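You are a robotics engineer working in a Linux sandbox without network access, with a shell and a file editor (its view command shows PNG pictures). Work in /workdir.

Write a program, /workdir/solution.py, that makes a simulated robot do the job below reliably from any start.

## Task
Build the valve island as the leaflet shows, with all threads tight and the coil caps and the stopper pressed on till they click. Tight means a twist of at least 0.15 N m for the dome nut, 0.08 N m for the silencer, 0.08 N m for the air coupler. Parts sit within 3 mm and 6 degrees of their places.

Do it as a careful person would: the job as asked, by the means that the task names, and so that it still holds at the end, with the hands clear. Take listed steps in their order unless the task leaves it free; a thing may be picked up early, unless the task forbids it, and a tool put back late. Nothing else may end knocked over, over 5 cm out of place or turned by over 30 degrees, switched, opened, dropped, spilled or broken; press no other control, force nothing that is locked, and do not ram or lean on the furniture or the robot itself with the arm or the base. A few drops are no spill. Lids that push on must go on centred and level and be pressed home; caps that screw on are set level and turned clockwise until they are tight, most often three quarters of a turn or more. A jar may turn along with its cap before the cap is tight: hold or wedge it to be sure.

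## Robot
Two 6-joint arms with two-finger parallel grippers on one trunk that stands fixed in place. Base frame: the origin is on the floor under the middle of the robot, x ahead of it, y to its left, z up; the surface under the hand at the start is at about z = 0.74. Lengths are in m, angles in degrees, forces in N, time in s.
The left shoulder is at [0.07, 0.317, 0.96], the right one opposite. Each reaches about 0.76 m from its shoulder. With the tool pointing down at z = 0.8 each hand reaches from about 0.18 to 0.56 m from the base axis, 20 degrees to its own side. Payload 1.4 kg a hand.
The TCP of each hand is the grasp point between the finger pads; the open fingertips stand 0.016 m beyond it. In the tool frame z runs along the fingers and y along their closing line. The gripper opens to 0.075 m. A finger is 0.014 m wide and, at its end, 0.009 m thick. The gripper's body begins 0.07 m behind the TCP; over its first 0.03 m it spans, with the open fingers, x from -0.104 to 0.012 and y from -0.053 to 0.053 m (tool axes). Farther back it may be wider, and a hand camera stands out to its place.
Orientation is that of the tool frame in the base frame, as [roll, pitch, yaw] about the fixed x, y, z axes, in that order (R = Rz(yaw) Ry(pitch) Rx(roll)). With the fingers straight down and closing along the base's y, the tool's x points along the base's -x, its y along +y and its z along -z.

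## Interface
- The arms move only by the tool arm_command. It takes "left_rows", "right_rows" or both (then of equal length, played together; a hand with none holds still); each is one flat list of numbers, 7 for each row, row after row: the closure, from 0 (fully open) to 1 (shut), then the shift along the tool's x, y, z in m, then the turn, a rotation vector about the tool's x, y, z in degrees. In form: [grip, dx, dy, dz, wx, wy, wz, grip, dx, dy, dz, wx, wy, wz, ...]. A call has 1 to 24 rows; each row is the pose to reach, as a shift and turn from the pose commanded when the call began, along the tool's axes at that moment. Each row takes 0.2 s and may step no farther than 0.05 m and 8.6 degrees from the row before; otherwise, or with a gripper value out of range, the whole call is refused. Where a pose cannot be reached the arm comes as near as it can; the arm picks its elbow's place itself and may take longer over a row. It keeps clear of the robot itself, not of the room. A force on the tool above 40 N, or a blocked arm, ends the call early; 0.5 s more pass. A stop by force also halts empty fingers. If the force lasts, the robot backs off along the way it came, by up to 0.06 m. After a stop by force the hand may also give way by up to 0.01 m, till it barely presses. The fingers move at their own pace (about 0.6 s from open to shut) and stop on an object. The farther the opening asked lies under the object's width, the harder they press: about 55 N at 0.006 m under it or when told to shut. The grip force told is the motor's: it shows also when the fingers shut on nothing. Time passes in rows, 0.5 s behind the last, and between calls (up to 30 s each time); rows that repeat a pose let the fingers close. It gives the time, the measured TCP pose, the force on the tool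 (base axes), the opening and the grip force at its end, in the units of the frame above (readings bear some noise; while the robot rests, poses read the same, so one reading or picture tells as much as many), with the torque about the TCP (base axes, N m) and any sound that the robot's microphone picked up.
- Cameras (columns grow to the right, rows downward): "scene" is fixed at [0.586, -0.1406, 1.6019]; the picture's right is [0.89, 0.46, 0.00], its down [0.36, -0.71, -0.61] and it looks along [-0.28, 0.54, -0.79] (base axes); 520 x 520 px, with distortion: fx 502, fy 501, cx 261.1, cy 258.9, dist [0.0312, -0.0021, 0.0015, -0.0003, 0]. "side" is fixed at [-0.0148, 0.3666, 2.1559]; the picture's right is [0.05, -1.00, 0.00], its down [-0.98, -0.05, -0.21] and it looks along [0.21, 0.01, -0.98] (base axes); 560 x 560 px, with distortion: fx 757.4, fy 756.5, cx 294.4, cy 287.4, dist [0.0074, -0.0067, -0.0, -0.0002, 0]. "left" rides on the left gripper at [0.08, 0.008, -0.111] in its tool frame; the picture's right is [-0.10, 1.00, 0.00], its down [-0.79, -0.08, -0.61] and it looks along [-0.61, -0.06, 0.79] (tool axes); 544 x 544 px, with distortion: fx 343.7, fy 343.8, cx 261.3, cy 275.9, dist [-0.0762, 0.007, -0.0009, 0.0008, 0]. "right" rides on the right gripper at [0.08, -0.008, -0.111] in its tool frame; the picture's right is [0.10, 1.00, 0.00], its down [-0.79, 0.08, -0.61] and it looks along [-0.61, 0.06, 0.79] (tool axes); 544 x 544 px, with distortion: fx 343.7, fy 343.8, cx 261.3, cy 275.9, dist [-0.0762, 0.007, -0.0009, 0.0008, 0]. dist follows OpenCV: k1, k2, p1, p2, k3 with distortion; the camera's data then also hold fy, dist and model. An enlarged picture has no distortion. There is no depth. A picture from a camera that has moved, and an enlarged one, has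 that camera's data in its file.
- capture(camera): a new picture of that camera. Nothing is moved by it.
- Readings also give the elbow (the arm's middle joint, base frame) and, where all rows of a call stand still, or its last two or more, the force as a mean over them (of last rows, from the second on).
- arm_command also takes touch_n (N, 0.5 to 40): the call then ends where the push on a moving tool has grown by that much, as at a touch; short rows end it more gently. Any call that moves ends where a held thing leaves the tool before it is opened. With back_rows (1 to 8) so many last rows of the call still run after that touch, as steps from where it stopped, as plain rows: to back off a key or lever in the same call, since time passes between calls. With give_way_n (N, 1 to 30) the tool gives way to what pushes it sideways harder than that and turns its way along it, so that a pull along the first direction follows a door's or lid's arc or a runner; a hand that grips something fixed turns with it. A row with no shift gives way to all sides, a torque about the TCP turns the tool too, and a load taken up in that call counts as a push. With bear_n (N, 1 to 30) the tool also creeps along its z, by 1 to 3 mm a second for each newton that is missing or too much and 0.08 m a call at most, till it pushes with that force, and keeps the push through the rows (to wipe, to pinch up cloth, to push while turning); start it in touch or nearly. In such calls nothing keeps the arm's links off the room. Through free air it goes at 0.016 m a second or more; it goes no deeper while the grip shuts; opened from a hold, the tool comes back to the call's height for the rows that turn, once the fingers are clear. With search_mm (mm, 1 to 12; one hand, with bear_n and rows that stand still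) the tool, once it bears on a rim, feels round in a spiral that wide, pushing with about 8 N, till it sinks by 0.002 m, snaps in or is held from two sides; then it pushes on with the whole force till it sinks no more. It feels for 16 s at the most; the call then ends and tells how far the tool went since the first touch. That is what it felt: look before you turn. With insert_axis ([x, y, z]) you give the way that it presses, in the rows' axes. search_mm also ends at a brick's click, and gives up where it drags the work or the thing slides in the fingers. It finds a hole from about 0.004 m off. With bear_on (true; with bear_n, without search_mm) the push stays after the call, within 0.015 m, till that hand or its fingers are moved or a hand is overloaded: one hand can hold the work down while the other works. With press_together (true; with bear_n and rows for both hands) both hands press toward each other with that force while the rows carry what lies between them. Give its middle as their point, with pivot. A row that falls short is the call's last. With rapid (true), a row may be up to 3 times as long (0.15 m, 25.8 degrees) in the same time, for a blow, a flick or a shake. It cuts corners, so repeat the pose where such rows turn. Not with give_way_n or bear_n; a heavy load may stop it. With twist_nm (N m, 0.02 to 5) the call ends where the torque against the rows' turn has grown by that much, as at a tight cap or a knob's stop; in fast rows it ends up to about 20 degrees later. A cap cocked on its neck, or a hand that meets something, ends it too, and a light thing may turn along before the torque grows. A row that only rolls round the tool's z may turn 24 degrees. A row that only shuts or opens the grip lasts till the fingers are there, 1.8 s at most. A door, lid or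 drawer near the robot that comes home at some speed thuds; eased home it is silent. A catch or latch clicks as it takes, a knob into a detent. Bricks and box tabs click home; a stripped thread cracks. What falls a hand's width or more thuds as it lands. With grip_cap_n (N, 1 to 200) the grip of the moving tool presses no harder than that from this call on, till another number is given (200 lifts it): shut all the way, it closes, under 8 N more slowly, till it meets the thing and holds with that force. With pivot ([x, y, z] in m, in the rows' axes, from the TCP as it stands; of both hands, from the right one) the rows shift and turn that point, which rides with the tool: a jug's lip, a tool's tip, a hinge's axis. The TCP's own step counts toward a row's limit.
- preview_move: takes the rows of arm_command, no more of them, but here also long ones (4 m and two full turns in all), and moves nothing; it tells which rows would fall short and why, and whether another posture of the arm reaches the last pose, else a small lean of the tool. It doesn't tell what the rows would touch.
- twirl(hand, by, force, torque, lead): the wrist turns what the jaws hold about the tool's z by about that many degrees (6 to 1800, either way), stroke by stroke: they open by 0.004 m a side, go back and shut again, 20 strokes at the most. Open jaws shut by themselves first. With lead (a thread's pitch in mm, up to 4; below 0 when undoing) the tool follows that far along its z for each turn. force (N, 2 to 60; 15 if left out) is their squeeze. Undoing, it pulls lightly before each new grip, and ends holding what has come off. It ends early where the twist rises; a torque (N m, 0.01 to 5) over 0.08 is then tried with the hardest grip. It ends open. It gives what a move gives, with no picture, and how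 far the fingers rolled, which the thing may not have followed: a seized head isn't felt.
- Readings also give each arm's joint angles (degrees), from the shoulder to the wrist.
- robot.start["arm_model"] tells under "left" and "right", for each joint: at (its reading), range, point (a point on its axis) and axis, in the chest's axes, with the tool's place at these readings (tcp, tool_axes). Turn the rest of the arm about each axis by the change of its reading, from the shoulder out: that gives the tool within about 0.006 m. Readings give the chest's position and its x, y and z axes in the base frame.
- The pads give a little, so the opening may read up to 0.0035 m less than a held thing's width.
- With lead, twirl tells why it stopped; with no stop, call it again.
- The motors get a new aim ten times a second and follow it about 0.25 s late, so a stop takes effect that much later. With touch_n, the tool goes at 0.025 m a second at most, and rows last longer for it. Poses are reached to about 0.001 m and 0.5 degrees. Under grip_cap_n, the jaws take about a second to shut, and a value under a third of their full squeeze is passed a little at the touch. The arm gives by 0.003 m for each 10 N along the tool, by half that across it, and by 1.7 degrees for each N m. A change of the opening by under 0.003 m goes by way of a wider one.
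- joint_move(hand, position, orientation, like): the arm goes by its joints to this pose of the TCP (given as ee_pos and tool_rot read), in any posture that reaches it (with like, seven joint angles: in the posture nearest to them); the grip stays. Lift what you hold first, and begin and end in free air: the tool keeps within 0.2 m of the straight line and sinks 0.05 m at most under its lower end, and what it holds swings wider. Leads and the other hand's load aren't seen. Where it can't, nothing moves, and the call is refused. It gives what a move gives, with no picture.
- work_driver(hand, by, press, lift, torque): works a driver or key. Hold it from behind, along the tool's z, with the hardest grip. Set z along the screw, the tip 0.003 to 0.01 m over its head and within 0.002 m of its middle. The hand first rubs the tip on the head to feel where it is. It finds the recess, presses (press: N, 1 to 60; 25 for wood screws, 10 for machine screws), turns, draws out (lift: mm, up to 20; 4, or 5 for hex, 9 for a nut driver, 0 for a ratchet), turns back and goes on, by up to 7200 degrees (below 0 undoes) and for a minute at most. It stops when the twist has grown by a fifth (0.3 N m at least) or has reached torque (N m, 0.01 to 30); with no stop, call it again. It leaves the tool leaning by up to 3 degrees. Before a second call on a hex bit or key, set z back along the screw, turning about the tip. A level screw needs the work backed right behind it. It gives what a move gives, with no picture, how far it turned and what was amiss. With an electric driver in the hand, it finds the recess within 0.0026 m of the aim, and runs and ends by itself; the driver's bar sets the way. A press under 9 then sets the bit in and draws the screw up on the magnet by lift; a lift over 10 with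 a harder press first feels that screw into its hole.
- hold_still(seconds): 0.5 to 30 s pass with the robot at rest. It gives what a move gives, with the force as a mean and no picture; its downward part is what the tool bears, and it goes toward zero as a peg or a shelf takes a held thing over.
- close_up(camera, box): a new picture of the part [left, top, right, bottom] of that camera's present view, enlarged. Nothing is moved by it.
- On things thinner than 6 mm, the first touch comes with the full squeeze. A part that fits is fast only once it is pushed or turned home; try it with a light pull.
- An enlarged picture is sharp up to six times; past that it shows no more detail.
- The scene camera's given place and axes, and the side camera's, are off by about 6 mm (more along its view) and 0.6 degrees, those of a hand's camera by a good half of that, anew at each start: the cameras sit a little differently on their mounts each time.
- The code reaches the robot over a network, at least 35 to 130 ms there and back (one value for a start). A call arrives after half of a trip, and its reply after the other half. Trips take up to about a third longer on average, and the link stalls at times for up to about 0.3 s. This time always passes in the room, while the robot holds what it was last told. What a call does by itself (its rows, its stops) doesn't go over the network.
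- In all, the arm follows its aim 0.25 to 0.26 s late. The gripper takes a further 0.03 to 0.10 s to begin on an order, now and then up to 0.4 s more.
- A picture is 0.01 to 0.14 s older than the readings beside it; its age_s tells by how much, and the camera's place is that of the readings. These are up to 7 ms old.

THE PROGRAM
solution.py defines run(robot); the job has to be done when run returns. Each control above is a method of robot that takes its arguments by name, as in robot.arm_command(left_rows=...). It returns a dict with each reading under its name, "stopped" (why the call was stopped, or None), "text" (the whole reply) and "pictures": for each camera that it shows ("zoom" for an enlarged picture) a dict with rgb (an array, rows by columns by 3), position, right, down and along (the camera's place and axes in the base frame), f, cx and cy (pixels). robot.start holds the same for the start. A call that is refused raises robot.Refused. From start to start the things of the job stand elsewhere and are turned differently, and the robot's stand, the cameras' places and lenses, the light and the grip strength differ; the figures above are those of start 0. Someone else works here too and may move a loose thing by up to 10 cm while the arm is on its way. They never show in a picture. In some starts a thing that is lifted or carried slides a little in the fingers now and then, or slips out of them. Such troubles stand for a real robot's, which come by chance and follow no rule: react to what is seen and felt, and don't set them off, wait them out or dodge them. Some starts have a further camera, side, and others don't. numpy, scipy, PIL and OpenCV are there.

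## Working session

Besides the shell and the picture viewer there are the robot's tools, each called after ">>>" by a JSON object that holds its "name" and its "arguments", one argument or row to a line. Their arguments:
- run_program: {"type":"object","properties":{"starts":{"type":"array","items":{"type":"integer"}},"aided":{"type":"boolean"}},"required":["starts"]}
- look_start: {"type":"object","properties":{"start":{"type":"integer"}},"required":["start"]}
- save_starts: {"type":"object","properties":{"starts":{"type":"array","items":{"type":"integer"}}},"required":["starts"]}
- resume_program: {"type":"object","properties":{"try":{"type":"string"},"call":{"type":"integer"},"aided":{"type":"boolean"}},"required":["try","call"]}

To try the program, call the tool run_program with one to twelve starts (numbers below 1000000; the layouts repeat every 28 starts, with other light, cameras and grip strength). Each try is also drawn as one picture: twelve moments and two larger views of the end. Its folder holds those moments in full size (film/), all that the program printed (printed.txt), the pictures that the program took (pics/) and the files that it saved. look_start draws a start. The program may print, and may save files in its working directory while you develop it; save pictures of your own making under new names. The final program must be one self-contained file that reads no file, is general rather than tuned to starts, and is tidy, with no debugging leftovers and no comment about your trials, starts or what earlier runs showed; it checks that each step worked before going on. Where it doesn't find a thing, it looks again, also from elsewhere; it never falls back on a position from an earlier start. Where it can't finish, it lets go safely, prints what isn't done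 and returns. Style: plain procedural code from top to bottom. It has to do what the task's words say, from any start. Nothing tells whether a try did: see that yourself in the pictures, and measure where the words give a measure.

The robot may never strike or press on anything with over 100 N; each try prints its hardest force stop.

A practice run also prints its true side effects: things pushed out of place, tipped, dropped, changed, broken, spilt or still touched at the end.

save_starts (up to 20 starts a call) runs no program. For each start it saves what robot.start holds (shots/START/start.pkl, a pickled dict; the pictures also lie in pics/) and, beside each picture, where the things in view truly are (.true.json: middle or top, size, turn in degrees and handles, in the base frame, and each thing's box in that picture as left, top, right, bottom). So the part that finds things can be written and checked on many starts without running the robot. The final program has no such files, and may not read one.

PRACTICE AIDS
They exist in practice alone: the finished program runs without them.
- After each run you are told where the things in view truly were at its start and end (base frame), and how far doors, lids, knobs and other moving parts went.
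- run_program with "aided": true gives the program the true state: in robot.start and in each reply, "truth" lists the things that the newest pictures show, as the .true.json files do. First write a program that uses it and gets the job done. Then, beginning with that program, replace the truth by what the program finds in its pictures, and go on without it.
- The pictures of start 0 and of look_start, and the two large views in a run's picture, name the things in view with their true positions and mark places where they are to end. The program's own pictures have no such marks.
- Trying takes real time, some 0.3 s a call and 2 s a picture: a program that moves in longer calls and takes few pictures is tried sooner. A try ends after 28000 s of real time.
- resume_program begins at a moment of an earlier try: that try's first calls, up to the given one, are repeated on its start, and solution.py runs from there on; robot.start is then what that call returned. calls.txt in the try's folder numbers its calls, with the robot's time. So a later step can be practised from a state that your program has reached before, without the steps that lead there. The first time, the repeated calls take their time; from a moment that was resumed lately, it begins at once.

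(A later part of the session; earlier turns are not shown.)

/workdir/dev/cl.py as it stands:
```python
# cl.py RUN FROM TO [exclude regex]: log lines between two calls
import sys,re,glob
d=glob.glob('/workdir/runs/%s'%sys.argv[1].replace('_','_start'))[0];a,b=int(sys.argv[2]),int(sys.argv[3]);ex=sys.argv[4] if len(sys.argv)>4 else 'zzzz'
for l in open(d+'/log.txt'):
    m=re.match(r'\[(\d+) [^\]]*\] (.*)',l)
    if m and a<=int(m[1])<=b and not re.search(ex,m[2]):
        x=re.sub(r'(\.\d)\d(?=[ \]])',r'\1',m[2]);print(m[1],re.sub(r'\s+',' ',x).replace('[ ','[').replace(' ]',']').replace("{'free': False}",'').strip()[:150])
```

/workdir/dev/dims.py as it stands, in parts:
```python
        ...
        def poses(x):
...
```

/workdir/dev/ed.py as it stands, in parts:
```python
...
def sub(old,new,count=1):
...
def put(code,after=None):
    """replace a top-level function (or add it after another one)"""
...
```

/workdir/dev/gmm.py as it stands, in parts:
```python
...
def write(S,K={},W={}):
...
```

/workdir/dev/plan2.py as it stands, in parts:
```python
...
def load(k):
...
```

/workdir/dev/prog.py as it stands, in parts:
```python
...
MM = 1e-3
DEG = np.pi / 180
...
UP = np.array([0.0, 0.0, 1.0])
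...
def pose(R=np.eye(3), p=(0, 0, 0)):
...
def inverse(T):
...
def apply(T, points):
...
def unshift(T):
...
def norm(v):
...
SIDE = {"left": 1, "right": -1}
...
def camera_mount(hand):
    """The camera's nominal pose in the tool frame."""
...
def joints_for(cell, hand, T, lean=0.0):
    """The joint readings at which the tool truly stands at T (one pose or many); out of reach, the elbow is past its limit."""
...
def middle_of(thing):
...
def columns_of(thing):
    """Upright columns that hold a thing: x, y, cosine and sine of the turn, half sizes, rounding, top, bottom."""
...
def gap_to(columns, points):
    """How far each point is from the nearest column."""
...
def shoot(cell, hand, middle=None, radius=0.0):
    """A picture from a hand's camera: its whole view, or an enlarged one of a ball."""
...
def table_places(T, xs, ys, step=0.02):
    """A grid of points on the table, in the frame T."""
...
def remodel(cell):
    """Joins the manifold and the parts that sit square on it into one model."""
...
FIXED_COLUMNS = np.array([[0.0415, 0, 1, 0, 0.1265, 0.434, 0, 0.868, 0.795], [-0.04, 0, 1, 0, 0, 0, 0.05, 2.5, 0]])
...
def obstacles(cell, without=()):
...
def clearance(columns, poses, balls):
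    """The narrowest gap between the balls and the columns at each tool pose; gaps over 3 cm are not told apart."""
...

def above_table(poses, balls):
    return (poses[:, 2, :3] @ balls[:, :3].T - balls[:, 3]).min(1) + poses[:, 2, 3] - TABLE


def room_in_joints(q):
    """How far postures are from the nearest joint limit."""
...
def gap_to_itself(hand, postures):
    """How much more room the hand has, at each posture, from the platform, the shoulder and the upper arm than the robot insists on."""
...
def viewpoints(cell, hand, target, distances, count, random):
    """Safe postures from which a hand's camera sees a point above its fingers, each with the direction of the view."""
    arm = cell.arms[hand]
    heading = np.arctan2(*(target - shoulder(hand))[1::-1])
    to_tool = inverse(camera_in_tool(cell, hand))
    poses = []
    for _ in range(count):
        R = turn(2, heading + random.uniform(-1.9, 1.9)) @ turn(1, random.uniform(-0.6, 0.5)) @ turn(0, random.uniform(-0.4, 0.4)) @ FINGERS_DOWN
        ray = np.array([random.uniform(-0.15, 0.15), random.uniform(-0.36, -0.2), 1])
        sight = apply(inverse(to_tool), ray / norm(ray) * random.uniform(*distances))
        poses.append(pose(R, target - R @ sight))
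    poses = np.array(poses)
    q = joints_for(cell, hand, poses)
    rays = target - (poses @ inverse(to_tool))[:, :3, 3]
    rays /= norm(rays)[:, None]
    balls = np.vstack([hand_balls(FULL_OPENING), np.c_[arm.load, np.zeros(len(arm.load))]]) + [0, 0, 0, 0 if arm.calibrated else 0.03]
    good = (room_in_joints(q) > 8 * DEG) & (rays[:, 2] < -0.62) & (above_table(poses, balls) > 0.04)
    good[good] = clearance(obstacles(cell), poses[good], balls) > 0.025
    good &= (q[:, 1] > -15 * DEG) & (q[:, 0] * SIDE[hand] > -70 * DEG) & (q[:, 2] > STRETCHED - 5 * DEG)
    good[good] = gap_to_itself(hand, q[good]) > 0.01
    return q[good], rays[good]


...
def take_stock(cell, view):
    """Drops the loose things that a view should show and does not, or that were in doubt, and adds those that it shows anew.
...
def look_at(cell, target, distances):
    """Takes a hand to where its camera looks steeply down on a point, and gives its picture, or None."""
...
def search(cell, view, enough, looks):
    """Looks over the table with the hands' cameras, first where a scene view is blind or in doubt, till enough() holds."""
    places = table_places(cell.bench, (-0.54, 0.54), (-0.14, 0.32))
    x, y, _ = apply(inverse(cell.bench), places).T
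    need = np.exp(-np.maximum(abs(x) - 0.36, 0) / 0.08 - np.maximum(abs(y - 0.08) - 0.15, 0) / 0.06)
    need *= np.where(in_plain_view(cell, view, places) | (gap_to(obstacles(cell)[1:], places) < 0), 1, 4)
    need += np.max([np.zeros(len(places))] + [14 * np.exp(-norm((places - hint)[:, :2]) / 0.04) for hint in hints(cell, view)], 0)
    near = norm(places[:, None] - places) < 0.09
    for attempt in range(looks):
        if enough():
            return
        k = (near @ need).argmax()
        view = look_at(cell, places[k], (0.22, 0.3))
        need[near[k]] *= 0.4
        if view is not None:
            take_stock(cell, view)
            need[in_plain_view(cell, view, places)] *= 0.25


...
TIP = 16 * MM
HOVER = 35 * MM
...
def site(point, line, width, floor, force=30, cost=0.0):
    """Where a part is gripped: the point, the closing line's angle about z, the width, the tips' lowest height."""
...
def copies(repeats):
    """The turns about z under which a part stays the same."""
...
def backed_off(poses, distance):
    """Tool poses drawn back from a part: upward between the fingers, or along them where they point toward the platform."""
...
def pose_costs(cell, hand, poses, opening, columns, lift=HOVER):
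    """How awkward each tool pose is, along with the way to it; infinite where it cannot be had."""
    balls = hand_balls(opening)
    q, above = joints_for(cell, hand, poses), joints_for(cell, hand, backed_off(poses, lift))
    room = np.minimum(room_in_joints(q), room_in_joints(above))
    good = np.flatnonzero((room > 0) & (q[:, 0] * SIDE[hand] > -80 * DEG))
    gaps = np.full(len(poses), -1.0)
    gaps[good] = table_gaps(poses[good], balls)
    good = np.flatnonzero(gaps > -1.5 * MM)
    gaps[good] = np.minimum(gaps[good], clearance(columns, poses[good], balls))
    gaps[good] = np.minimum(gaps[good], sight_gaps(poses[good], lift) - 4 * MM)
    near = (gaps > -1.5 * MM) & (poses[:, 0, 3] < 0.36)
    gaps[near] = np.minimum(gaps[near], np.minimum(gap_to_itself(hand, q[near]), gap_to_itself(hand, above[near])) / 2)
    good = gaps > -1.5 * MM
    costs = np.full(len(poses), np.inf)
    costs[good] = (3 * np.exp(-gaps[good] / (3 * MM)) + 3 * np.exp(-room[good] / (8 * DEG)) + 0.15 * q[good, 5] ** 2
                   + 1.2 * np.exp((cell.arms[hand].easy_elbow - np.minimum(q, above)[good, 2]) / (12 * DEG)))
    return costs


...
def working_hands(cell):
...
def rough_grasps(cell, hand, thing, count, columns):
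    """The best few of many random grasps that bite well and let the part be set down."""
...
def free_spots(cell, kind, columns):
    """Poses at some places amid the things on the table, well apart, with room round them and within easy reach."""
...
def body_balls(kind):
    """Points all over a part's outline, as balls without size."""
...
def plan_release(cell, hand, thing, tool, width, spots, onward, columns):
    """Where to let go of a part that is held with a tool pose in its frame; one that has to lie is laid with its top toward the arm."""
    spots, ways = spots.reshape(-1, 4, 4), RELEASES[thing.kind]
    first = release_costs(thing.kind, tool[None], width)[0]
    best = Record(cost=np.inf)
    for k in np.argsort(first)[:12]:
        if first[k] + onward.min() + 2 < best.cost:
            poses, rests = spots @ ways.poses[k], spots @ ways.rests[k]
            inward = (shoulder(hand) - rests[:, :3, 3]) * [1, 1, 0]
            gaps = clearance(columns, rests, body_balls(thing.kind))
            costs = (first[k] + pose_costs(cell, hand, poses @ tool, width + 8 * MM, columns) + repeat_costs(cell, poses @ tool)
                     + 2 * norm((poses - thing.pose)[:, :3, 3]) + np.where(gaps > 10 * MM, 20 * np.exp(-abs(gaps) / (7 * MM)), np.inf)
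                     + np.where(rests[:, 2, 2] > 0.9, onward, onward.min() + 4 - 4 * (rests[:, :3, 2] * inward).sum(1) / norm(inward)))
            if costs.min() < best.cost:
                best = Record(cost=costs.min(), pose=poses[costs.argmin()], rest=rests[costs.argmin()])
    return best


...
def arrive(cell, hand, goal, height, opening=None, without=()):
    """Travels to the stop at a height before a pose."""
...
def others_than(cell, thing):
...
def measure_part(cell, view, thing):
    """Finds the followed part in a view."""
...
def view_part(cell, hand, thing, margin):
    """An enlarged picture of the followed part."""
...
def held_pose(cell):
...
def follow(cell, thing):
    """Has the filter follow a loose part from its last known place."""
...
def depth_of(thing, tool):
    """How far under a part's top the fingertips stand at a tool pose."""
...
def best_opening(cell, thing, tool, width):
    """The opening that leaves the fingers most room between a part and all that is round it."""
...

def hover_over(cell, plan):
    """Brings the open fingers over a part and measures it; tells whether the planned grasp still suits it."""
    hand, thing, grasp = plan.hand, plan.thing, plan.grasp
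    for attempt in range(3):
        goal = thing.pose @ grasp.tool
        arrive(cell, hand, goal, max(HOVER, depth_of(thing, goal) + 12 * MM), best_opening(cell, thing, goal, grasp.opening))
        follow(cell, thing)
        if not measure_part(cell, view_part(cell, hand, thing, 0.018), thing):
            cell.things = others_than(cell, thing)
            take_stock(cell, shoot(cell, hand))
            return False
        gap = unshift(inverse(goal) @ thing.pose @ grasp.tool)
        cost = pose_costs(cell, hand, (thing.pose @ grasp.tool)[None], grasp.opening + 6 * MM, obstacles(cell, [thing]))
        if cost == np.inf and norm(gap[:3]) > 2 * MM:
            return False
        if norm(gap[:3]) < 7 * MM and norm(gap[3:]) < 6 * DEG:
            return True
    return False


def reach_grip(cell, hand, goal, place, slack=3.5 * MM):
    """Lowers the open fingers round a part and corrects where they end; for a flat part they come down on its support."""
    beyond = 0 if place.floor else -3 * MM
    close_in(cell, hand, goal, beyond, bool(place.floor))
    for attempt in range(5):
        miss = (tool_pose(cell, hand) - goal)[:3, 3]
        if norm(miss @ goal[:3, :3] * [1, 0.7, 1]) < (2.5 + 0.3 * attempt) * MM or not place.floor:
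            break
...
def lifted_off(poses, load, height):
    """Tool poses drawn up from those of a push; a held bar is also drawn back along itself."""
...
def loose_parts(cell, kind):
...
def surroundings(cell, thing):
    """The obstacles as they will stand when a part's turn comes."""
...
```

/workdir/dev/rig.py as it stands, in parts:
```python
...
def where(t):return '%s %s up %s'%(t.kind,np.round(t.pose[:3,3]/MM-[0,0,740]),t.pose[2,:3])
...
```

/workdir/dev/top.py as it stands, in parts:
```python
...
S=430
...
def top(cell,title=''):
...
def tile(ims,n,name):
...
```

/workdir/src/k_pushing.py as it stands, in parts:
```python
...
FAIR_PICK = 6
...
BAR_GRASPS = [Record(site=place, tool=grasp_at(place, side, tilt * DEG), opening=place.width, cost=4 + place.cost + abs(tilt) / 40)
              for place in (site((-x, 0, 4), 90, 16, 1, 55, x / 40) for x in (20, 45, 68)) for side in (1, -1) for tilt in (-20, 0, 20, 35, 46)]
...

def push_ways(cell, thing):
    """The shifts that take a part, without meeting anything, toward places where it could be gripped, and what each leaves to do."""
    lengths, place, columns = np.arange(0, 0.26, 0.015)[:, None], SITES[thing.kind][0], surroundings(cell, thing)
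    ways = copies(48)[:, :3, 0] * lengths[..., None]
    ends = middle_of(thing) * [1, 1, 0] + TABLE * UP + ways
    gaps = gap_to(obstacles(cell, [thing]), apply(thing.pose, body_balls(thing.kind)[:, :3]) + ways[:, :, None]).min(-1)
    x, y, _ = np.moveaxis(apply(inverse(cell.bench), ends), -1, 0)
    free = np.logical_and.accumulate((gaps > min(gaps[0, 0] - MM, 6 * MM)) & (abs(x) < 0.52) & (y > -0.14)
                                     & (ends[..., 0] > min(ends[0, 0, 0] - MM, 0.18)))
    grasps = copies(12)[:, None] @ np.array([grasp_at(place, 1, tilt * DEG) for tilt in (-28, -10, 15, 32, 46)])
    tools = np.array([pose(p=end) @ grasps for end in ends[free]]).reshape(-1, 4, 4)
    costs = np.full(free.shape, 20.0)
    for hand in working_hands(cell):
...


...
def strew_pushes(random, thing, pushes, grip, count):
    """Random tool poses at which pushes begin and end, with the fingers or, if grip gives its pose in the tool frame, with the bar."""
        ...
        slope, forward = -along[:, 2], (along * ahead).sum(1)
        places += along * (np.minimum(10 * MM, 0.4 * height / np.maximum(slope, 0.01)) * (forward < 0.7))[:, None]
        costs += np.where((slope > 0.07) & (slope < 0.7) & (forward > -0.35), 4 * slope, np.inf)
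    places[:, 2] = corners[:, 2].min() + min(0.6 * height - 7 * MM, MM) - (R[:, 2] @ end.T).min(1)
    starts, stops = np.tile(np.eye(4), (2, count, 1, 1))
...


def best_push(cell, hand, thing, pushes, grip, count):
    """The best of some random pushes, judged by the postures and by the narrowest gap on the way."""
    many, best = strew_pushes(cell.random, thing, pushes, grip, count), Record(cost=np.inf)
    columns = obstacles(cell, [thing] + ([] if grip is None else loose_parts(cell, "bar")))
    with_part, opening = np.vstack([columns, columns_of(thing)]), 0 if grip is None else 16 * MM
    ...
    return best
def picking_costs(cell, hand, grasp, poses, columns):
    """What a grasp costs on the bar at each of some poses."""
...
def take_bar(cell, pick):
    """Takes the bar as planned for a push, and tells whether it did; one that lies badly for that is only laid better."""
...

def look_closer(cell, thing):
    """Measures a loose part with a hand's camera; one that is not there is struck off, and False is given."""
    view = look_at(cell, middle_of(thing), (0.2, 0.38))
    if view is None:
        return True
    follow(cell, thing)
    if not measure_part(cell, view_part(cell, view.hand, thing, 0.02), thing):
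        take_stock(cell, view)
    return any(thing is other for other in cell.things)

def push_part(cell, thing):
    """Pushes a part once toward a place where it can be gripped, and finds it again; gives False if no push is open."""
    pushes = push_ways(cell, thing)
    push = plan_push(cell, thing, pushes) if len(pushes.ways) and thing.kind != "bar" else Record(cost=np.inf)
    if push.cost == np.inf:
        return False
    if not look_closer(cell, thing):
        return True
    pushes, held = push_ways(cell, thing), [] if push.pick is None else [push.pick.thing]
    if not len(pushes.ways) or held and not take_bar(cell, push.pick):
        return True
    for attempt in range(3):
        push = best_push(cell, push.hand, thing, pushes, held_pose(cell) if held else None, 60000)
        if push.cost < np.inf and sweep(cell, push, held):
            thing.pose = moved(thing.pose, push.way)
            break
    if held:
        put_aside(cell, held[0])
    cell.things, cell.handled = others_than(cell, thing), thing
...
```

View /workdir/dev/top.png

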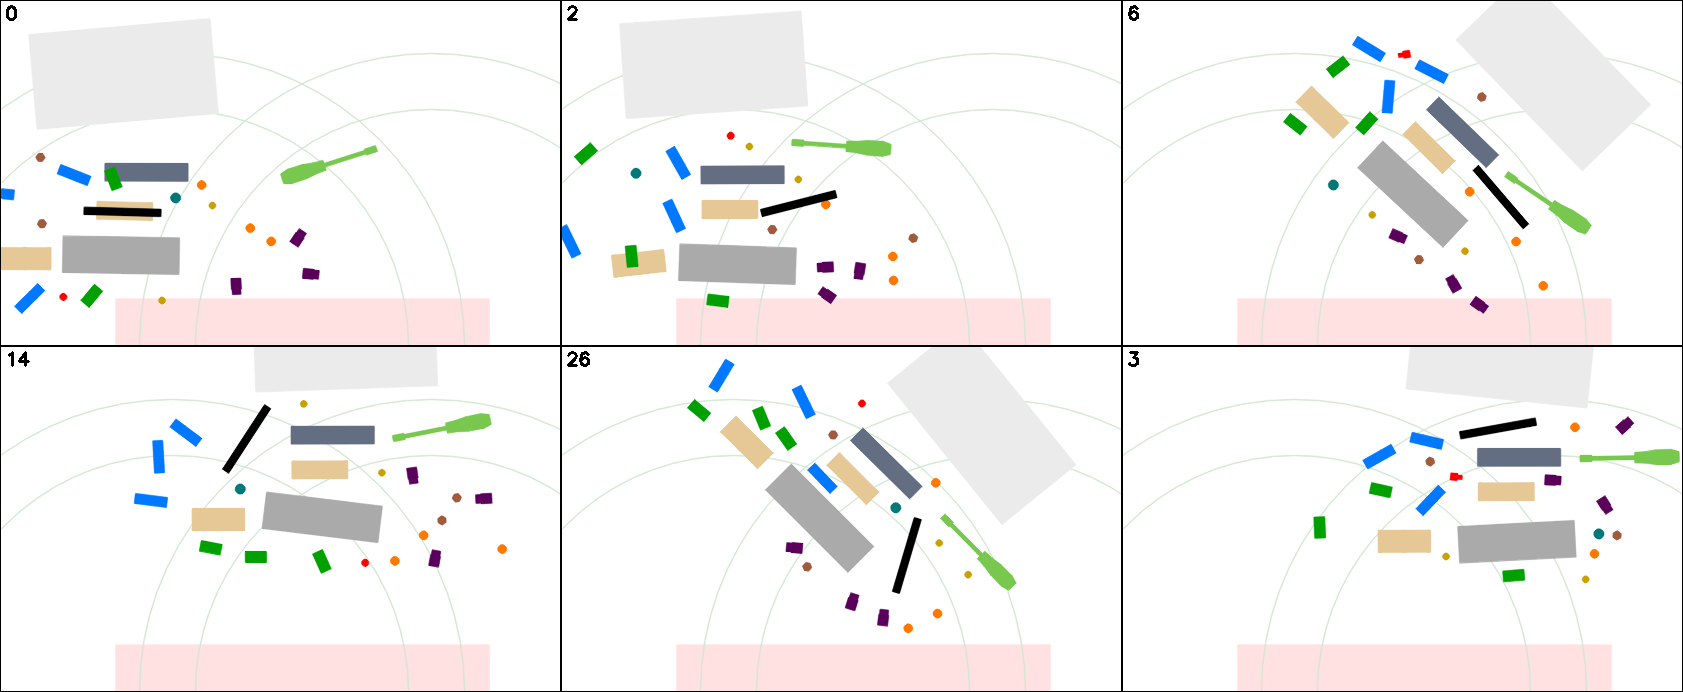

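```bash
cd /workdir; for s in 0 2 14 26; do echo == $s; grep -E "WORK push|PUSHED|plan push|SWEEP|MISHAP|no plan|OPENED" runs/031_start$s/log.txt | cut -c1-150 | head -14; done; python dev/cl.py 032_70 238 266 | cut -c1-190; ls runs/032_start70/pics | sed -n '1,3p'; ls runs/032_start70/pics | wc -l
```

```text
== 0
[37 62/85/39] OPENED
[37 62/99/50] WORK push nut [150. 330.   0.] up [-0.  0.  1.]
[37 62/166/87] plan push left cost 20.1 [ 23. -39.   0.] bar x-68 pick 3.1
[45 103/235/124] SWEEP cost 10.1 [ 15. -26.   0.] tilt 19 slope 6
[48 141/257/124] MISHAP RuntimeError('a pose was out of reach') in ['sweep', 'drive']
[51 148/264/125] MISHAP RuntimeError('stopped in row 7 (left hand): the held thing left the tool; the commanded pose is now the measured one') in ['fr
[62 154/298/147] WORK push nut [150. 330.   0.] up [-0.  0.  1.]
[62 154/348/186] plan push left cost 19.2 [  0. 120.   0.] bar x-68 pick 2.5
[67 197/376/191] PUSHED True ['nut [374. 219.  -0.] up [0. 0. 1.]', 'nut [150. 330.   0.] up [-0.  0.  1.]']
[67 197/393/203] WORK push nut [150. 330.   0.] up [-0.  0.  1.]
[67 197/443/247] plan push left cost 24.0 [  0. 120.   0.] bar x-45 pick 30.0
[71 244/476/257] MISHAP RuntimeError('the left hand does not come to rest in free air') in ['take_bar', 'take', 'hover_over', 'arrive', 'travel']
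== 2
[56 103/124/40] OPENED
[56 103/138/47] WORK push gasket [165. 337.  -0.] up [-0.  0.  1.]
[56 103/200/91] plan push left cost 23.8 [-16. 119.   0.] bar x-68 pick 4.0
[67 158/264/124] SWEEP cost 15.1 [-16. 119.   0.] tilt 34 slope 33
[87 217/325/137] PUSHED True ['gasket [506. 645.  -0.] up [-0. -0.  1.]', 'gasket [268. 537.   7.] up [-0.  0.  1.]', 'gasket [168. 352.  -0.] up [-0.
[87 217/335/145] WORK push gasket [168. 352.  -0.] up [-0. -0.  1.]
[87 217/392/194] plan push left cost 17.9 [  0. 120.   0.] bar x-68 pick 0.7
[98 270/460/235] SWEEP cost 11.4 [  0. 120.   0.] tilt 10 slope 31
[99 302/477/235] MISHAP RuntimeError('a pose was out of reach') in ['sweep', 'travel', 'drive']
[100 303/479/236] MISHAP RuntimeError('a pose was out of reach') in ['free_hands', 'put_aside', 'arrive', 'travel', 'drive']
[101 305/481/237] MISHAP RuntimeError('a pose was out of reach') in ['free_hands', 'put_aside', 'arrive', 'travel', 'drive']
[102 307/483/238] MISHAP RuntimeError('a pose was out of reach') in ['free_hands', 'put_aside', 'arrive', 'travel', 'drive']
[103 308/484/238] MISHAP RuntimeError('a pose was out of reach') in ['free_hands', 'put_aside', 'arrive', 'travel', 'drive']
[104 310/486/239] MISHAP RuntimeError('a pose was out of reach') in ['free_hands', 'put_aside', 'arrive', 'travel', 'drive']
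== 14
[55 98/119/37] OPENED
[55 98/130/43] WORK push nut [729.   7.  -0.] up [-0.  0.  1.]
[55 98/147/51] plan push left cost 31.3 [ -8. -59.   0.] bar x-68 pick 0.6
[67 144/174/55] SWEEP cost 24.6 [ -4. -30.   0.] tilt 39 slope 9
[84 170/201/61] PUSHED True ['nut [ 571. -176.   -0.] up [0. 0. 1.]', 'nut [711.  -5.  -0.] up [0. 0. 1.]']
[84 170/210/69] WORK push nut [711.  -5.  -0.] up [0. 0. 1.]
[84 170/231/80] plan push left cost 35.4 [ -0. -45.   0.] bar x-68 pick 0.1
[93 211/256/85] SWEEP cost 22.3 [ -0. -30.   0.] tilt 37 slope 12
[110 237/282/91] PUSHED True ['nut [ 571. -176.   -0.] up [0. 0. 1.]', 'nut [717. -26.  -0.] up [-0.  0.  1.]']
[110 237/291/99] WORK push nut [717. -26.  -0.] up [-0.  0.  1.]
[110 237/301/108] plan push left cost 33.6 [ -0. -45.   0.] bar x-68 pick 0.0
[119 274/323/112] SWEEP cost 26.0 [ -0. -30.   0.] tilt 40 slope 8
[138 304/351/117] PUSHED True ['nut [ 571. -176.   -0.] up [0. 0. 1.]', 'nut [723. -49.  -0.] up [0. 0. 1.]']
[138 304/358/124] WORK push nut [723. -49.  -0.] up [0. 0. 1.]
== 26
[57 101/127/39] OPENED
[57 101/148/49] WORK push stopper [727.  -8.  -0.] up [ 0. -0.  1.]
[57 101/160/57] plan push right cost 32.8 [-15.  26.   0.] bar x-68 pick 30.0
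[71 157/209/73] PUSHED True ['stopper [727.  -8.  -0.] up [ 0. -0.  1.]']
[71 157/231/86] WORK push stopper [727.  -8.  -0.] up [ 0. -0.  1.]
[71 157/242/96] plan push right cost 27.0 [-45.  78.   0.] bar x-68 pick 0.4
[82 204/269/102] SWEEP cost 15.7 [-34. -83.   0.] tilt 34 slope 17
[102 242/307/109] PUSHED True ['stopper [691. -86.   8.] up [-0.  1. -0.]']
238 measure 103 valve OK q 0.8 sup 161 strain 0.2 moved [-0.0 0.3 -0.2] [0.3 0.1 0.3]
238 CHECK valve [-0.0 0.1 -0.1] [0.2 0.0 0.3] manifold [-5.5 -15.9 0.3]
238 DONE valve
238 WORK push nut [726. 6. -0.] up [0. 0. 1.]
238 plan push left cost 33.1 [-6. -45. 0.] bar x-68 pick 0.3
239 drive left 16 err [3.6 -0.0 11.8] dq [-0.0 -1.1 -0.7 1.0 0.3 0.1] F [0.5 0.8 0.8] Mz 0.0 w 28.2 z 65.3
240 measure 104 bar OK q 0.7 sup 176 strain 9.9 moved [2.1 2. -4.5] [-0.2 0.5 0.3]
241 drive left 8 err [0.3 -1. 1.4] dq [-0.1 -0.2 0.3 -0.6 0.2 0.2] F [0.3 -0.3 0.6] Mz 0.0 w 28.2 z 30.0
242 measure 105 bar OK q 0.6 sup 163 strain 2.2 moved [1.2 -1.0 0.4] [0.0 -0.1 -0.1]
243 drive left 5 err [-1.1 0.6 0.2] dq [0.0 -0.2 0.2 0.0 0.0 -0.0] F [-3.5 -0.1 2.3] Mz 0.0 w 28.2 z 16.3
244 shut bar from 28.2 to 15.1 (16.0) site in tool [1.8 0.1 16.2]
245 drive left 4 err [-9.7 1.6 -13.2] dq [0.0 0.8 0.4 1.2 -0.0 -0.0] F [0.6 -0.3 -2.4] Mz -0.0 w 15.1 z 38.9
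246 measure 106 bar OK q 0.6 sup 102 strain 0.7 moved [-0.5 -0.4 0.4] [0.0 -0.1 -0.2]
246 SWEEP cost 23.3 [-4. -30. 0.] tilt 42 slope 6
247 drive left 10 err [-0.7 2.4 1.1] dq [-0.0 -0.6 0.7 -0.2 1.1 0.1] F [-4.6 -0.4 -2.4] Mz 0.0 w 15.1 z 113.1
248 drive left 6 err [-2.4 1.4 -9.3] dq [-0.1 0.8 -0.2 0.5 0.8 0.0] F [1.7 0.8 -1.] Mz 0.0 w 15.1 z 103.3
249 measure 107 work OK q 0.6 sup 157 strain 6.4 moved [-1.8 1.5 -3.3] [0.1 0.3 0.0]
250 drive left 7 err [6.0 1.7 11.3] dq [0.0 -0.5 -1.0 0.0 0.5 0.1] F [0.6 0.4 -0.8] Mz 0.0 w 15.1 z 74.0
252 drive left 35 err [-3.5 0.2 -2.1] dq [-0.0 -0.5 1.2 -0.1 0.0 0.1] F [1.3 0.2 -2.3] Mz 0.0 w 15.1 z 110.4
252 release cost 0.8 [609. 200.] lean 0 up 1.0
253 drive left 20 err [-1.8 -2.2 -2.3] dq [0.0 0.3 -0.1 0.3 -0.6 0.8] F [-1.1 -0.5 -0.6] Mz 0.0 w 15.1 z 34.7
254 measure 108 bar OK q 0.6 sup 105 strain 0.3 moved [-0.4 0.1 -0.0] [-0.0 0.1 0.0]
255 drive left 6 err [-0.5 -1.2 1.1] dq [-0.1 -0.2 0.2 -0.2 -0.0 0.4] F [-2.4 0. 0.2] Mz 0.0 w 15.1 z 16.3
257 drive left 4 err [10.6 -2.0 10.9] dq [0.0 -0.4 -0.2 -2.3 -0.6 0.0] F [1.2 -0.1 -1.2] Mz -0.0 w 32.1 z 52.3
258 drive left 21 err [1.5 2.0 0.2] dq [-1. 0.5 -0.5 0.1 1.1 0.7] F [0.3 -0.1 -1.3] Mz -0.0 w 32.1 z 265.3
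265 STOCK 5 None gone ['nut [564. -183. 7.] up [-0. 0.9 0.2]'] new ['nut [728. -5. -0.] up [0. 0. 1.]', 'nut [568. -177. -0.] up [0. 0. 1.]'] missing {}
265 PUSHED True ['nut [728. -5. -0.] up [0. 0. 1.]', 'nut [568. -177. -0.] up [0. 0. 1.]']
265 WORK push nut [728. -5. -0.] up [0. 0. 1.]
265 plan push left cost 34.1 [-16. 119. 0.] bar x-68 pick 0.0
000_left.json
000_left.png
000_right.json
620
```

```bash
cd /workdir; cat > dev/e.py <<'E'
from ed import *
# soft sight
sub('''    gaps[good] = np.minimum(gaps[good], sight_gaps(poses[good], lift) - 4 * MM)
''','')
sub('''                   + 1.2 * np.exp((cell.arms[hand].easy_elbow - np.minimum(q, above)[good, 2]) / (12 * DEG)))''',
'''                   + 1.2 * np.exp((cell.arms[hand].easy_elbow - np.minimum(q, above)[good, 2]) / (12 * DEG))
                   + np.interp(sight_gaps(backed_off(poses[good], lift), poses[good]), [0, 10 * MM], [4, 0]))''')
put('''
def sight_gaps(tools, targets):
    """By how much the camera's line of sight from each tool pose to the fingertips' place at another one clears the platform."""
    return platform_gaps((tools @ camera_mount("left"))[..., :3, 3], (targets @ pose(p=TIP * UP))[..., :3, 3])
''')
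put('''
def platform_gaps(eyes, targets):
    """By how much lines of sight clear the platform."""
    return gap_to(FIXED_COLUMNS[:1], np.linspace(targets, eyes, 24)).min(0)
''','above_table')
sub('''    good[good] = gap_to_itself(hand, q[good]) > 0.01
''','''    good[good] = gap_to_itself(hand, q[good]) > 0.01
    good &= platform_gaps((poses @ inverse(to_tool))[:, :3, 3], target) > 8 * MM
''')
sub('''    places = table_places(cell.bench, (-0.54, 0.54), (-0.14, 0.32))
''','''    places = table_places(cell.bench, (-0.54, 0.54), (-0.14, 0.32))
    places = places[places[:, 0] > 0.14]
''')
put('''
def look_closer(cell, thing):
    """Measures a loose part with a hand's camera; one that is not there is struck off, and False is given."""
    view = look_at(cell, middle_of(thing), (0.2, 0.38))
    follow(cell, thing)
    if view is not None and not measure_part(cell, view_part(cell, view.hand, thing, 0.02), thing):
        take_stock(cell, view)
    return any(thing is other for other in cell.things)
''','follow')
import re
s=open('/workdir/src/k_pushing.py').read();s=re.sub(r'def look_closer.*?\n\n\n','',s,flags=re.S);open('/workdir/src/k_pushing.py','w').write(s)
put('''
def hover_over(cell, plan):
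    """Brings the open fingers over a part and measures it; tells whether the planned grasp still suits it.

    A part that the platform will hide from there is measured from elsewhere first.
    """
    hand, thing, grasp = plan.hand, plan.thing, plan.grasp
    hidden = sight_gaps(backed_off(thing.pose @ grasp.tool, HOVER), thing.pose @ grasp.tool) < 6 * MM
    if hidden and not look_closer(cell, thing):
        return False
    for attempt in range(3):
        goal = thing.pose @ grasp.tool
        arrive(cell, hand, goal, max(HOVER, depth_of(thing, goal) + 12 * MM), best_opening(cell, thing, goal, grasp.opening))
        if not hidden:
            follow(cell, thing)
        if not measure_part(cell, view_part(cell, hand, thing, 0.018), thing) and not hidden:
            cell.things = others_than(cell, thing)
            take_stock(cell, shoot(cell, hand))
            return False
        gap = unshift(inverse(goal) @ thing.pose @ grasp.tool)
        cost = pose_costs(cell, hand, (thing.pose @ grasp.tool)[None], grasp.opening + 6 * MM, obstacles(cell, [thing]))
        if cost == np.inf and norm((thing.pose - plan.start)[:3, 3]) > 2 * MM:
            return False
        if norm(gap[:3]) < 7 * MM and norm(gap[3:]) < 6 * DEG:
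            return True
    return False
''')
# pushes
sub('def push_ways(cell, thing):','def push_ways(cell, thing, held):')
sub('gaps = gap_to(obstacles(cell, [thing]), apply(thing.pose, body_balls(thing.kind)[:, :3]) + ways[:, :, None]).min(-1)',
    'balls, near = apply(thing.pose, body_balls(thing.kind)[:, :3]), obstacles(cell, [thing] + held)\n    gaps = np.array([gap_to(near, balls + way).min(-1) for way in ways[:, :, None]])')
sub('''        places += along * (np.minimum(10 * MM, 0.4 * height / np.maximum(slope, 0.01)) * (forward < 0.7))[:, None]
        costs += np.where((slope > 0.07) & (slope < 0.7) & (forward > -0.35), 4 * slope, np.inf)
    places[:, 2] = corners[:, 2].min() + min(0.6 * height - 7 * MM, MM) - (R[:, 2] @ end.T).min(1)''',
'''        overlap = np.minimum(random.uniform(10 * MM, 28 * MM, count), 0.4 * height / np.maximum(slope, 0.01)) * (forward < 0.7)
        places += along * overlap[:, None]
        costs += np.where((slope > 0.07) & (slope < 0.7) & (forward > -0.35), 4 * slope + 4 * np.exp(-overlap / (12 * MM)), np.inf)
    places[:, 2] = corners[:, 2].min() + np.clip(0.6 * height - 11 * MM, -5 * MM, MM) - (R[:, 2] @ end.T).min(1)''')
sub('''    many, best = strew_pushes(cell.random, thing, pushes, grip, count), Record(cost=np.inf)
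''','''    best = Record(cost=np.inf)
    if not len(pushes.ways):
        return best
    many = strew_pushes(cell.random, thing, pushes, grip, count)
''')
put('''
def plan_push(cell, thing):
    """The best push for a part; pick is the plan by which the bar has to be taken for it, if any."""
    pushes = push_ways(cell, thing, [])
    best = min((best_push(cell, hand, thing, pushes, None, 10000) for hand in working_hands(cell)), key=lambda plan: plan.cost)
    for bar in loose_parts(cell, "bar") if best.cost > 12 and thing.kind != "bar" else ():
        columns, starts, pushes = obstacles(cell, [bar]), bar.pose @ copies(2), push_ways(cell, thing, [bar])
        spots = free_spots(cell, "bar", columns).reshape(-1, 4, 4)
        spots = spots[clearance(columns, spots, body_balls("bar")) > 12 * MM]
        for hand, grasp in itertools.product(working_hands(cell), BAR_GRASPS):
            costs = picking_costs(cell, hand, grasp, np.vstack([starts, spots]), columns) + FAIR_PICK * (np.arange(len(spots) + 2) > 1)
            if costs.min() < 2 * FAIR_PICK and grasp.cost + costs.min() + pushes.costs.min(initial=np.inf) + 3 < best.cost:
                push = best_push(cell, hand, thing, pushes, inverse(grasp.tool), 15000)
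                push.cost += grasp.cost + costs.min()
                push.pick = Record(cost=costs[:2].min(), hand=hand, thing=bar, grasp=grasp, start=starts[costs[:2].argmin()])
                best = min(best, push, key=lambda plan: plan.cost)
    return best
''')
sub('''    pushes = push_ways(cell, thing)
    push = plan_push(cell, thing, pushes) if len(pushes.ways) and thing.kind != "bar" else Record(cost=np.inf)
    if push.cost == np.inf:
        return False
    if not look_closer(cell, thing):
        return True
    pushes, held = push_ways(cell, thing), [] if push.pick is None else [push.pick.thing]
    if not len(pushes.ways) or held and not take_bar(cell, push.pick):
        return True
    for attempt in range(3):
        push = best_push(cell, push.hand, thing, pushes, held_pose(cell) if held else None, 60000)
''','''    if not look_closer(cell, thing):
        return True
    push = plan_push(cell, thing)
    if push.cost == np.inf:
        return False
    hand, held = push.hand, [] if push.pick is None else [push.pick.thing]
    if held and not take_bar(cell, push.pick):
        return True
    pushes = push_ways(cell, thing, held)
    for attempt in range(3):
        push = best_push(cell, hand, thing, pushes, held_pose(cell) if held else None, 60000)
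''')
E
cd dev; python e.py; python lint.py; cd ..; cat > dev/t.py <<'E'
from top import *
import glob,time
def show(c,th):
    t=time.process_time();P=plan_push(c,th)
    print(th.kind,np.round(th.pose[:2,3]/MM),'cost %.1f'%P.cost,*(() if P.cost==np.inf else (P.hand,np.round(P.way/MM),'tilt %.0f'%(np.arccos(-P.start[2,2])/DEG),'fingers' if P.pick is None else 'bar x%.0f gcost %.1f pick %.1f'%(P.pick.grasp.site.point[0]/MM,P.pick.grasp.cost,P.pick.cost))),'t %.0f'%(time.process_time()-t),flush=True)
    t=time.process_time();print('   rough',[(h,np.round(min([g.cost for g in rough_grasps(c,h,th,40000,surroundings(c,th))],default=99),1)) for h in SIDE],'t %.0f'%(time.process_time()-t))
def near(c,k,p):return min(loose_parts(c,k),key=lambda t:norm(t.pose[:2,3]-np.array(p)*MM))
for f,k,p in (('032_start70/push238','nut',(726,6)),('031_start0/push37','nut',(150,330)),('031_start2/push56','gasket',(165,337))):
    c=pickle.load(open('/workdir/runs/%s.pkl'%f,'rb'));remodel(c)
    for a in c.arms.values():a.__dict__.setdefault('easy_elbow',25*DEG)
    show(c,near(c,k,p))
E
OMP_NUM_THREADS=1 timeout 400 python dev/t.py 2>&1 | cut -c1-150; grep -n "easy_elbow" src/*.py | cut -c1-200
```

```text
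unused ['run'] 3137 lines
nut [726.   6.] cost 35.4 left [ -6. -45.   0.] tilt 41 bar x-45 gcost 6.3 pick 0.4 t 12
   rough [('left', np.int64(99)), ('right', np.int64(99))] t 1
nut [150. 330.] cost inf t 15
   rough [('left', np.int64(99)), ('right', np.int64(99))] t 2
gasket [165. 337.] cost 40.6 left [ 6. 45.  0.] tilt 22 bar x-68 gcost 6.2 pick 30.0 t 22
   rough [('left', np.int64(99)), ('right', np.int64(99))] t 3
src/f_motion.py:30:                  opening=FULL_OPENING, width=start[hand + "_gripper_width"], easy_elbow=40 * DEG,
src/f_motion.py:85:        arm.easy_elbow = min(arm.easy_elbow + 5 * DEG, 55 * DEG)
src/j_grasps.py:84:                   + 1.2 * np.exp((cell.arms[hand].easy_elbow - np.minimum(q, above)[good, 2]) / (12 * DEG))
```

```bash
cd /workdir; cat > dev/t.py <<'E'
from top import *
import glob,time
def near(c,k,p):return min(loose_parts(c,k),key=lambda t:norm(t.pose[:2,3]-np.array(p)*MM))
ims=[]
for f,k,p in (('032_start70/push238','nut',(726,6)),('031_start0/push37','nut',(150,330)),('031_start2/push56','gasket',(165,337))):
    c=pickle.load(open('/workdir/runs/%s.pkl'%f,'rb'));remodel(c);ims.append(cv2.resize(top(c),None,fx=1.3,fy=1.3))
    th=near(c,k,p);bar=loose_parts(c,'bar')[0];P=push_ways(c,th,[bar]);a=np.round(np.arctan2(P.ways[:,1],P.ways[:,0])/DEG)
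    print(k,' '.join('%d:%.0f@%.0f'%(x,P.costs[a==x].min(),norm(P.ways[a==x])[P.costs[a==x].argmin()]/MM) for x in np.unique(a)))
    for h in SIDE if k=='nut' and p[0]>500 else ['left']:
        for g in BAR_GRASPS:
            if g.site.point[0]<-.04:
                B=best_push(c,h,th,P,inverse(g.tool),15000)
                if B.cost<np.inf:print('  ',h,np.round(g.site.point[0]/MM),np.round(g.tool[:3,2],1),'%.1f'%B.cost,np.round(B.way/MM),'q',np.round(joints_for(c,h,B.start)/DEG))
tile(ims,3,'/workdir/dev/top.png')
E
OMP_NUM_THREADS=1 timeout 400 python dev/t.py 2>&1 | cut -c1-250
```

```text
nut -105:9@120 -98:8@120 -90:15@120 90:14@120 98:8@120 105:5@120 112:5@120 120:5@120 128:5@120 135:4@120
   left -68.0 [ 0.7 -0.  -0.7] 32.2 [ -0. -45.   0.] q [ -6.  72.  41.  37. -31. -61.]
nut -83:11@105 -75:3@120 -68:2@120 -60:2@90 -53:2@105 -45:2@105 75:8@120 82:14@120 90:5@120
gasket 75:8@120 82:5@120 90:6@120
   left -45.0 [ 0.6 -0.  -0.8] 43.4 [ 0. 30.  0.] q [ -0.   1. 143.  53. -12. 108.]
   left -45.0 [ 0.3 -0.  -0.9] 29.3 [ 6. 45.  0.] q [ 20. -13. 151.  30. -26. -27.]
   left -68.0 [ 0.3 -0.  -0.9] 27.6 [ 6. 45.  0.] q [  9. -16. 149.  30. -17. -15.]
```

View /workdir/dev/top.png

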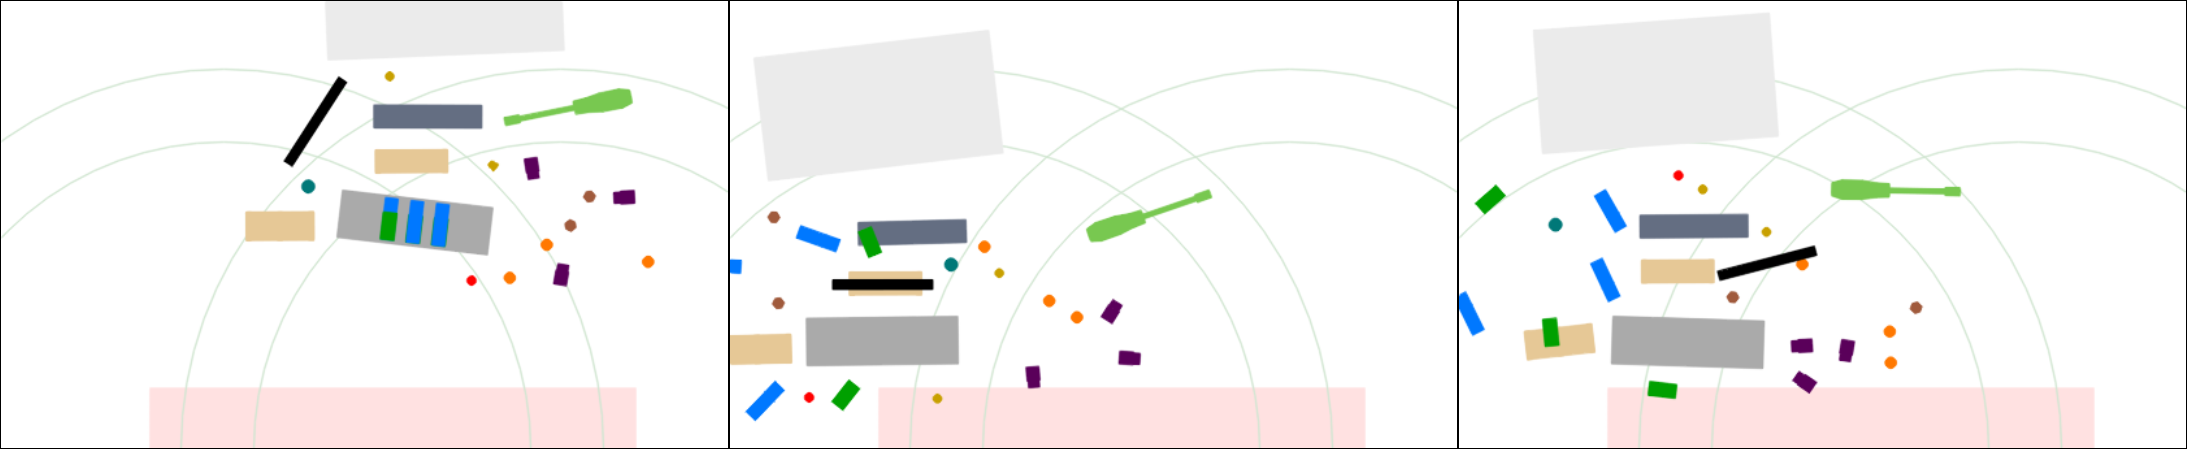

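```bash
cd /workdir; cat > dev/t.py <<'E'
from top import *
import glob,time
def near(c,k,p):return min(loose_parts(c,k),key=lambda t:norm(t.pose[:2,3]-np.array(p)*MM))
c=pickle.load(open('/workdir/runs/032_start70/push238.pkl','rb'));remodel(c)
th=near(c,'nut',(726,6));bar=loose_parts(c,'bar')[0];P=push_ways(c,th,[bar])
print([(t.kind,np.round(t.pose[:3,3]/MM)) for t in c.things if t.kind in('leaflet','holder')],np.ptp(MODELS['nut'].corners,axis=0))
for h in SIDE:
  for g in BAR_GRASPS[20:25]:
    grip=inverse(g.tool);m=strew_pushes(c.random,th,P,grip,30000);ok=np.isfinite(m.costs);S,E=m.starts[ok],m.stops[ok]
    q=joints_for(c,h,S);r=room_in_joints(q)>0;r2=room_in_joints(joints_for(c,h,E))>0
    cols=obstacles(c,[th,bar]);wp=np.vstack([cols,columns_of(th)])
    a=np.isfinite(pose_costs(c,h,S,.016,wp,.07));b=np.isfinite(pose_costs(c,h,E,.016,cols,.07))
    load=np.c_[apply(grip,body_balls('bar')[:,:3]),body_balls('bar')[:,3]];k=a&b
    st=[clearance(wp,lifted_off(S[k],load,x),load) for x in LIFTS]+[clearance(cols,S[k]+(E[k]-S[k])*s,load) for s in(0,.3,.6,1)]+[clearance(cols,lifted_off(E[k],load,x),load) for x in LIFTS]
    print(h,np.round(g.tool[:3,2],1),ok.sum(),r.sum(),(r&r2).sum(),a.sum(),k.sum(),[int((x>3*MM).sum()) for x in st])
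E
OMP_NUM_THREADS=1 timeout 400 python dev/t.py 2>&1 | cut -c1-250
```

```text
[('leaflet', array([765., -95., 740.])), ('holder', array([654., -63., 740.]))] [0.01 0.01 0.01]
left [-0.3  0.  -0.9] 2801 0 0 0 0 [0, 0, 0, 0, 0, 0, 0, 0]
left [ 0.  0. -1.] 7657 0 0 0 0 [0, 0, 0, 0, 0, 0, 0, 0]
left [ 0.3 -0.  -0.9] 9889 1 0 1 0 [0, 0, 0, 0, 0, 0, 0, 0]
left [ 0.6 -0.  -0.8] 9770 169 73 114 48 [48, 48, 21, 2, 5, 12, 47, 48]
left [ 0.7 -0.  -0.7] 9924 486 343 319 186 [186, 186, 80, 31, 30, 43, 186, 186]
right [-0.3  0.  -0.9] 2825 0 0 0 0 [0, 0, 0, 0, 0, 0, 0, 0]
right [ 0.  0. -1.] 7498 0 0 0 0 [0, 0, 0, 0, 0, 0, 0, 0]
right [ 0.3 -0.  -0.9] 9930 0 0 0 0 [0, 0, 0, 0, 0, 0, 0, 0]
right [ 0.6 -0.  -0.8] 9818 240 135 144 53 [53, 53, 0, 0, 0, 3, 50, 53]
right [ 0.7 -0.  -0.7] 9767 761 596 448 250 [250, 250, 5, 6, 4, 52, 243, 250]
```

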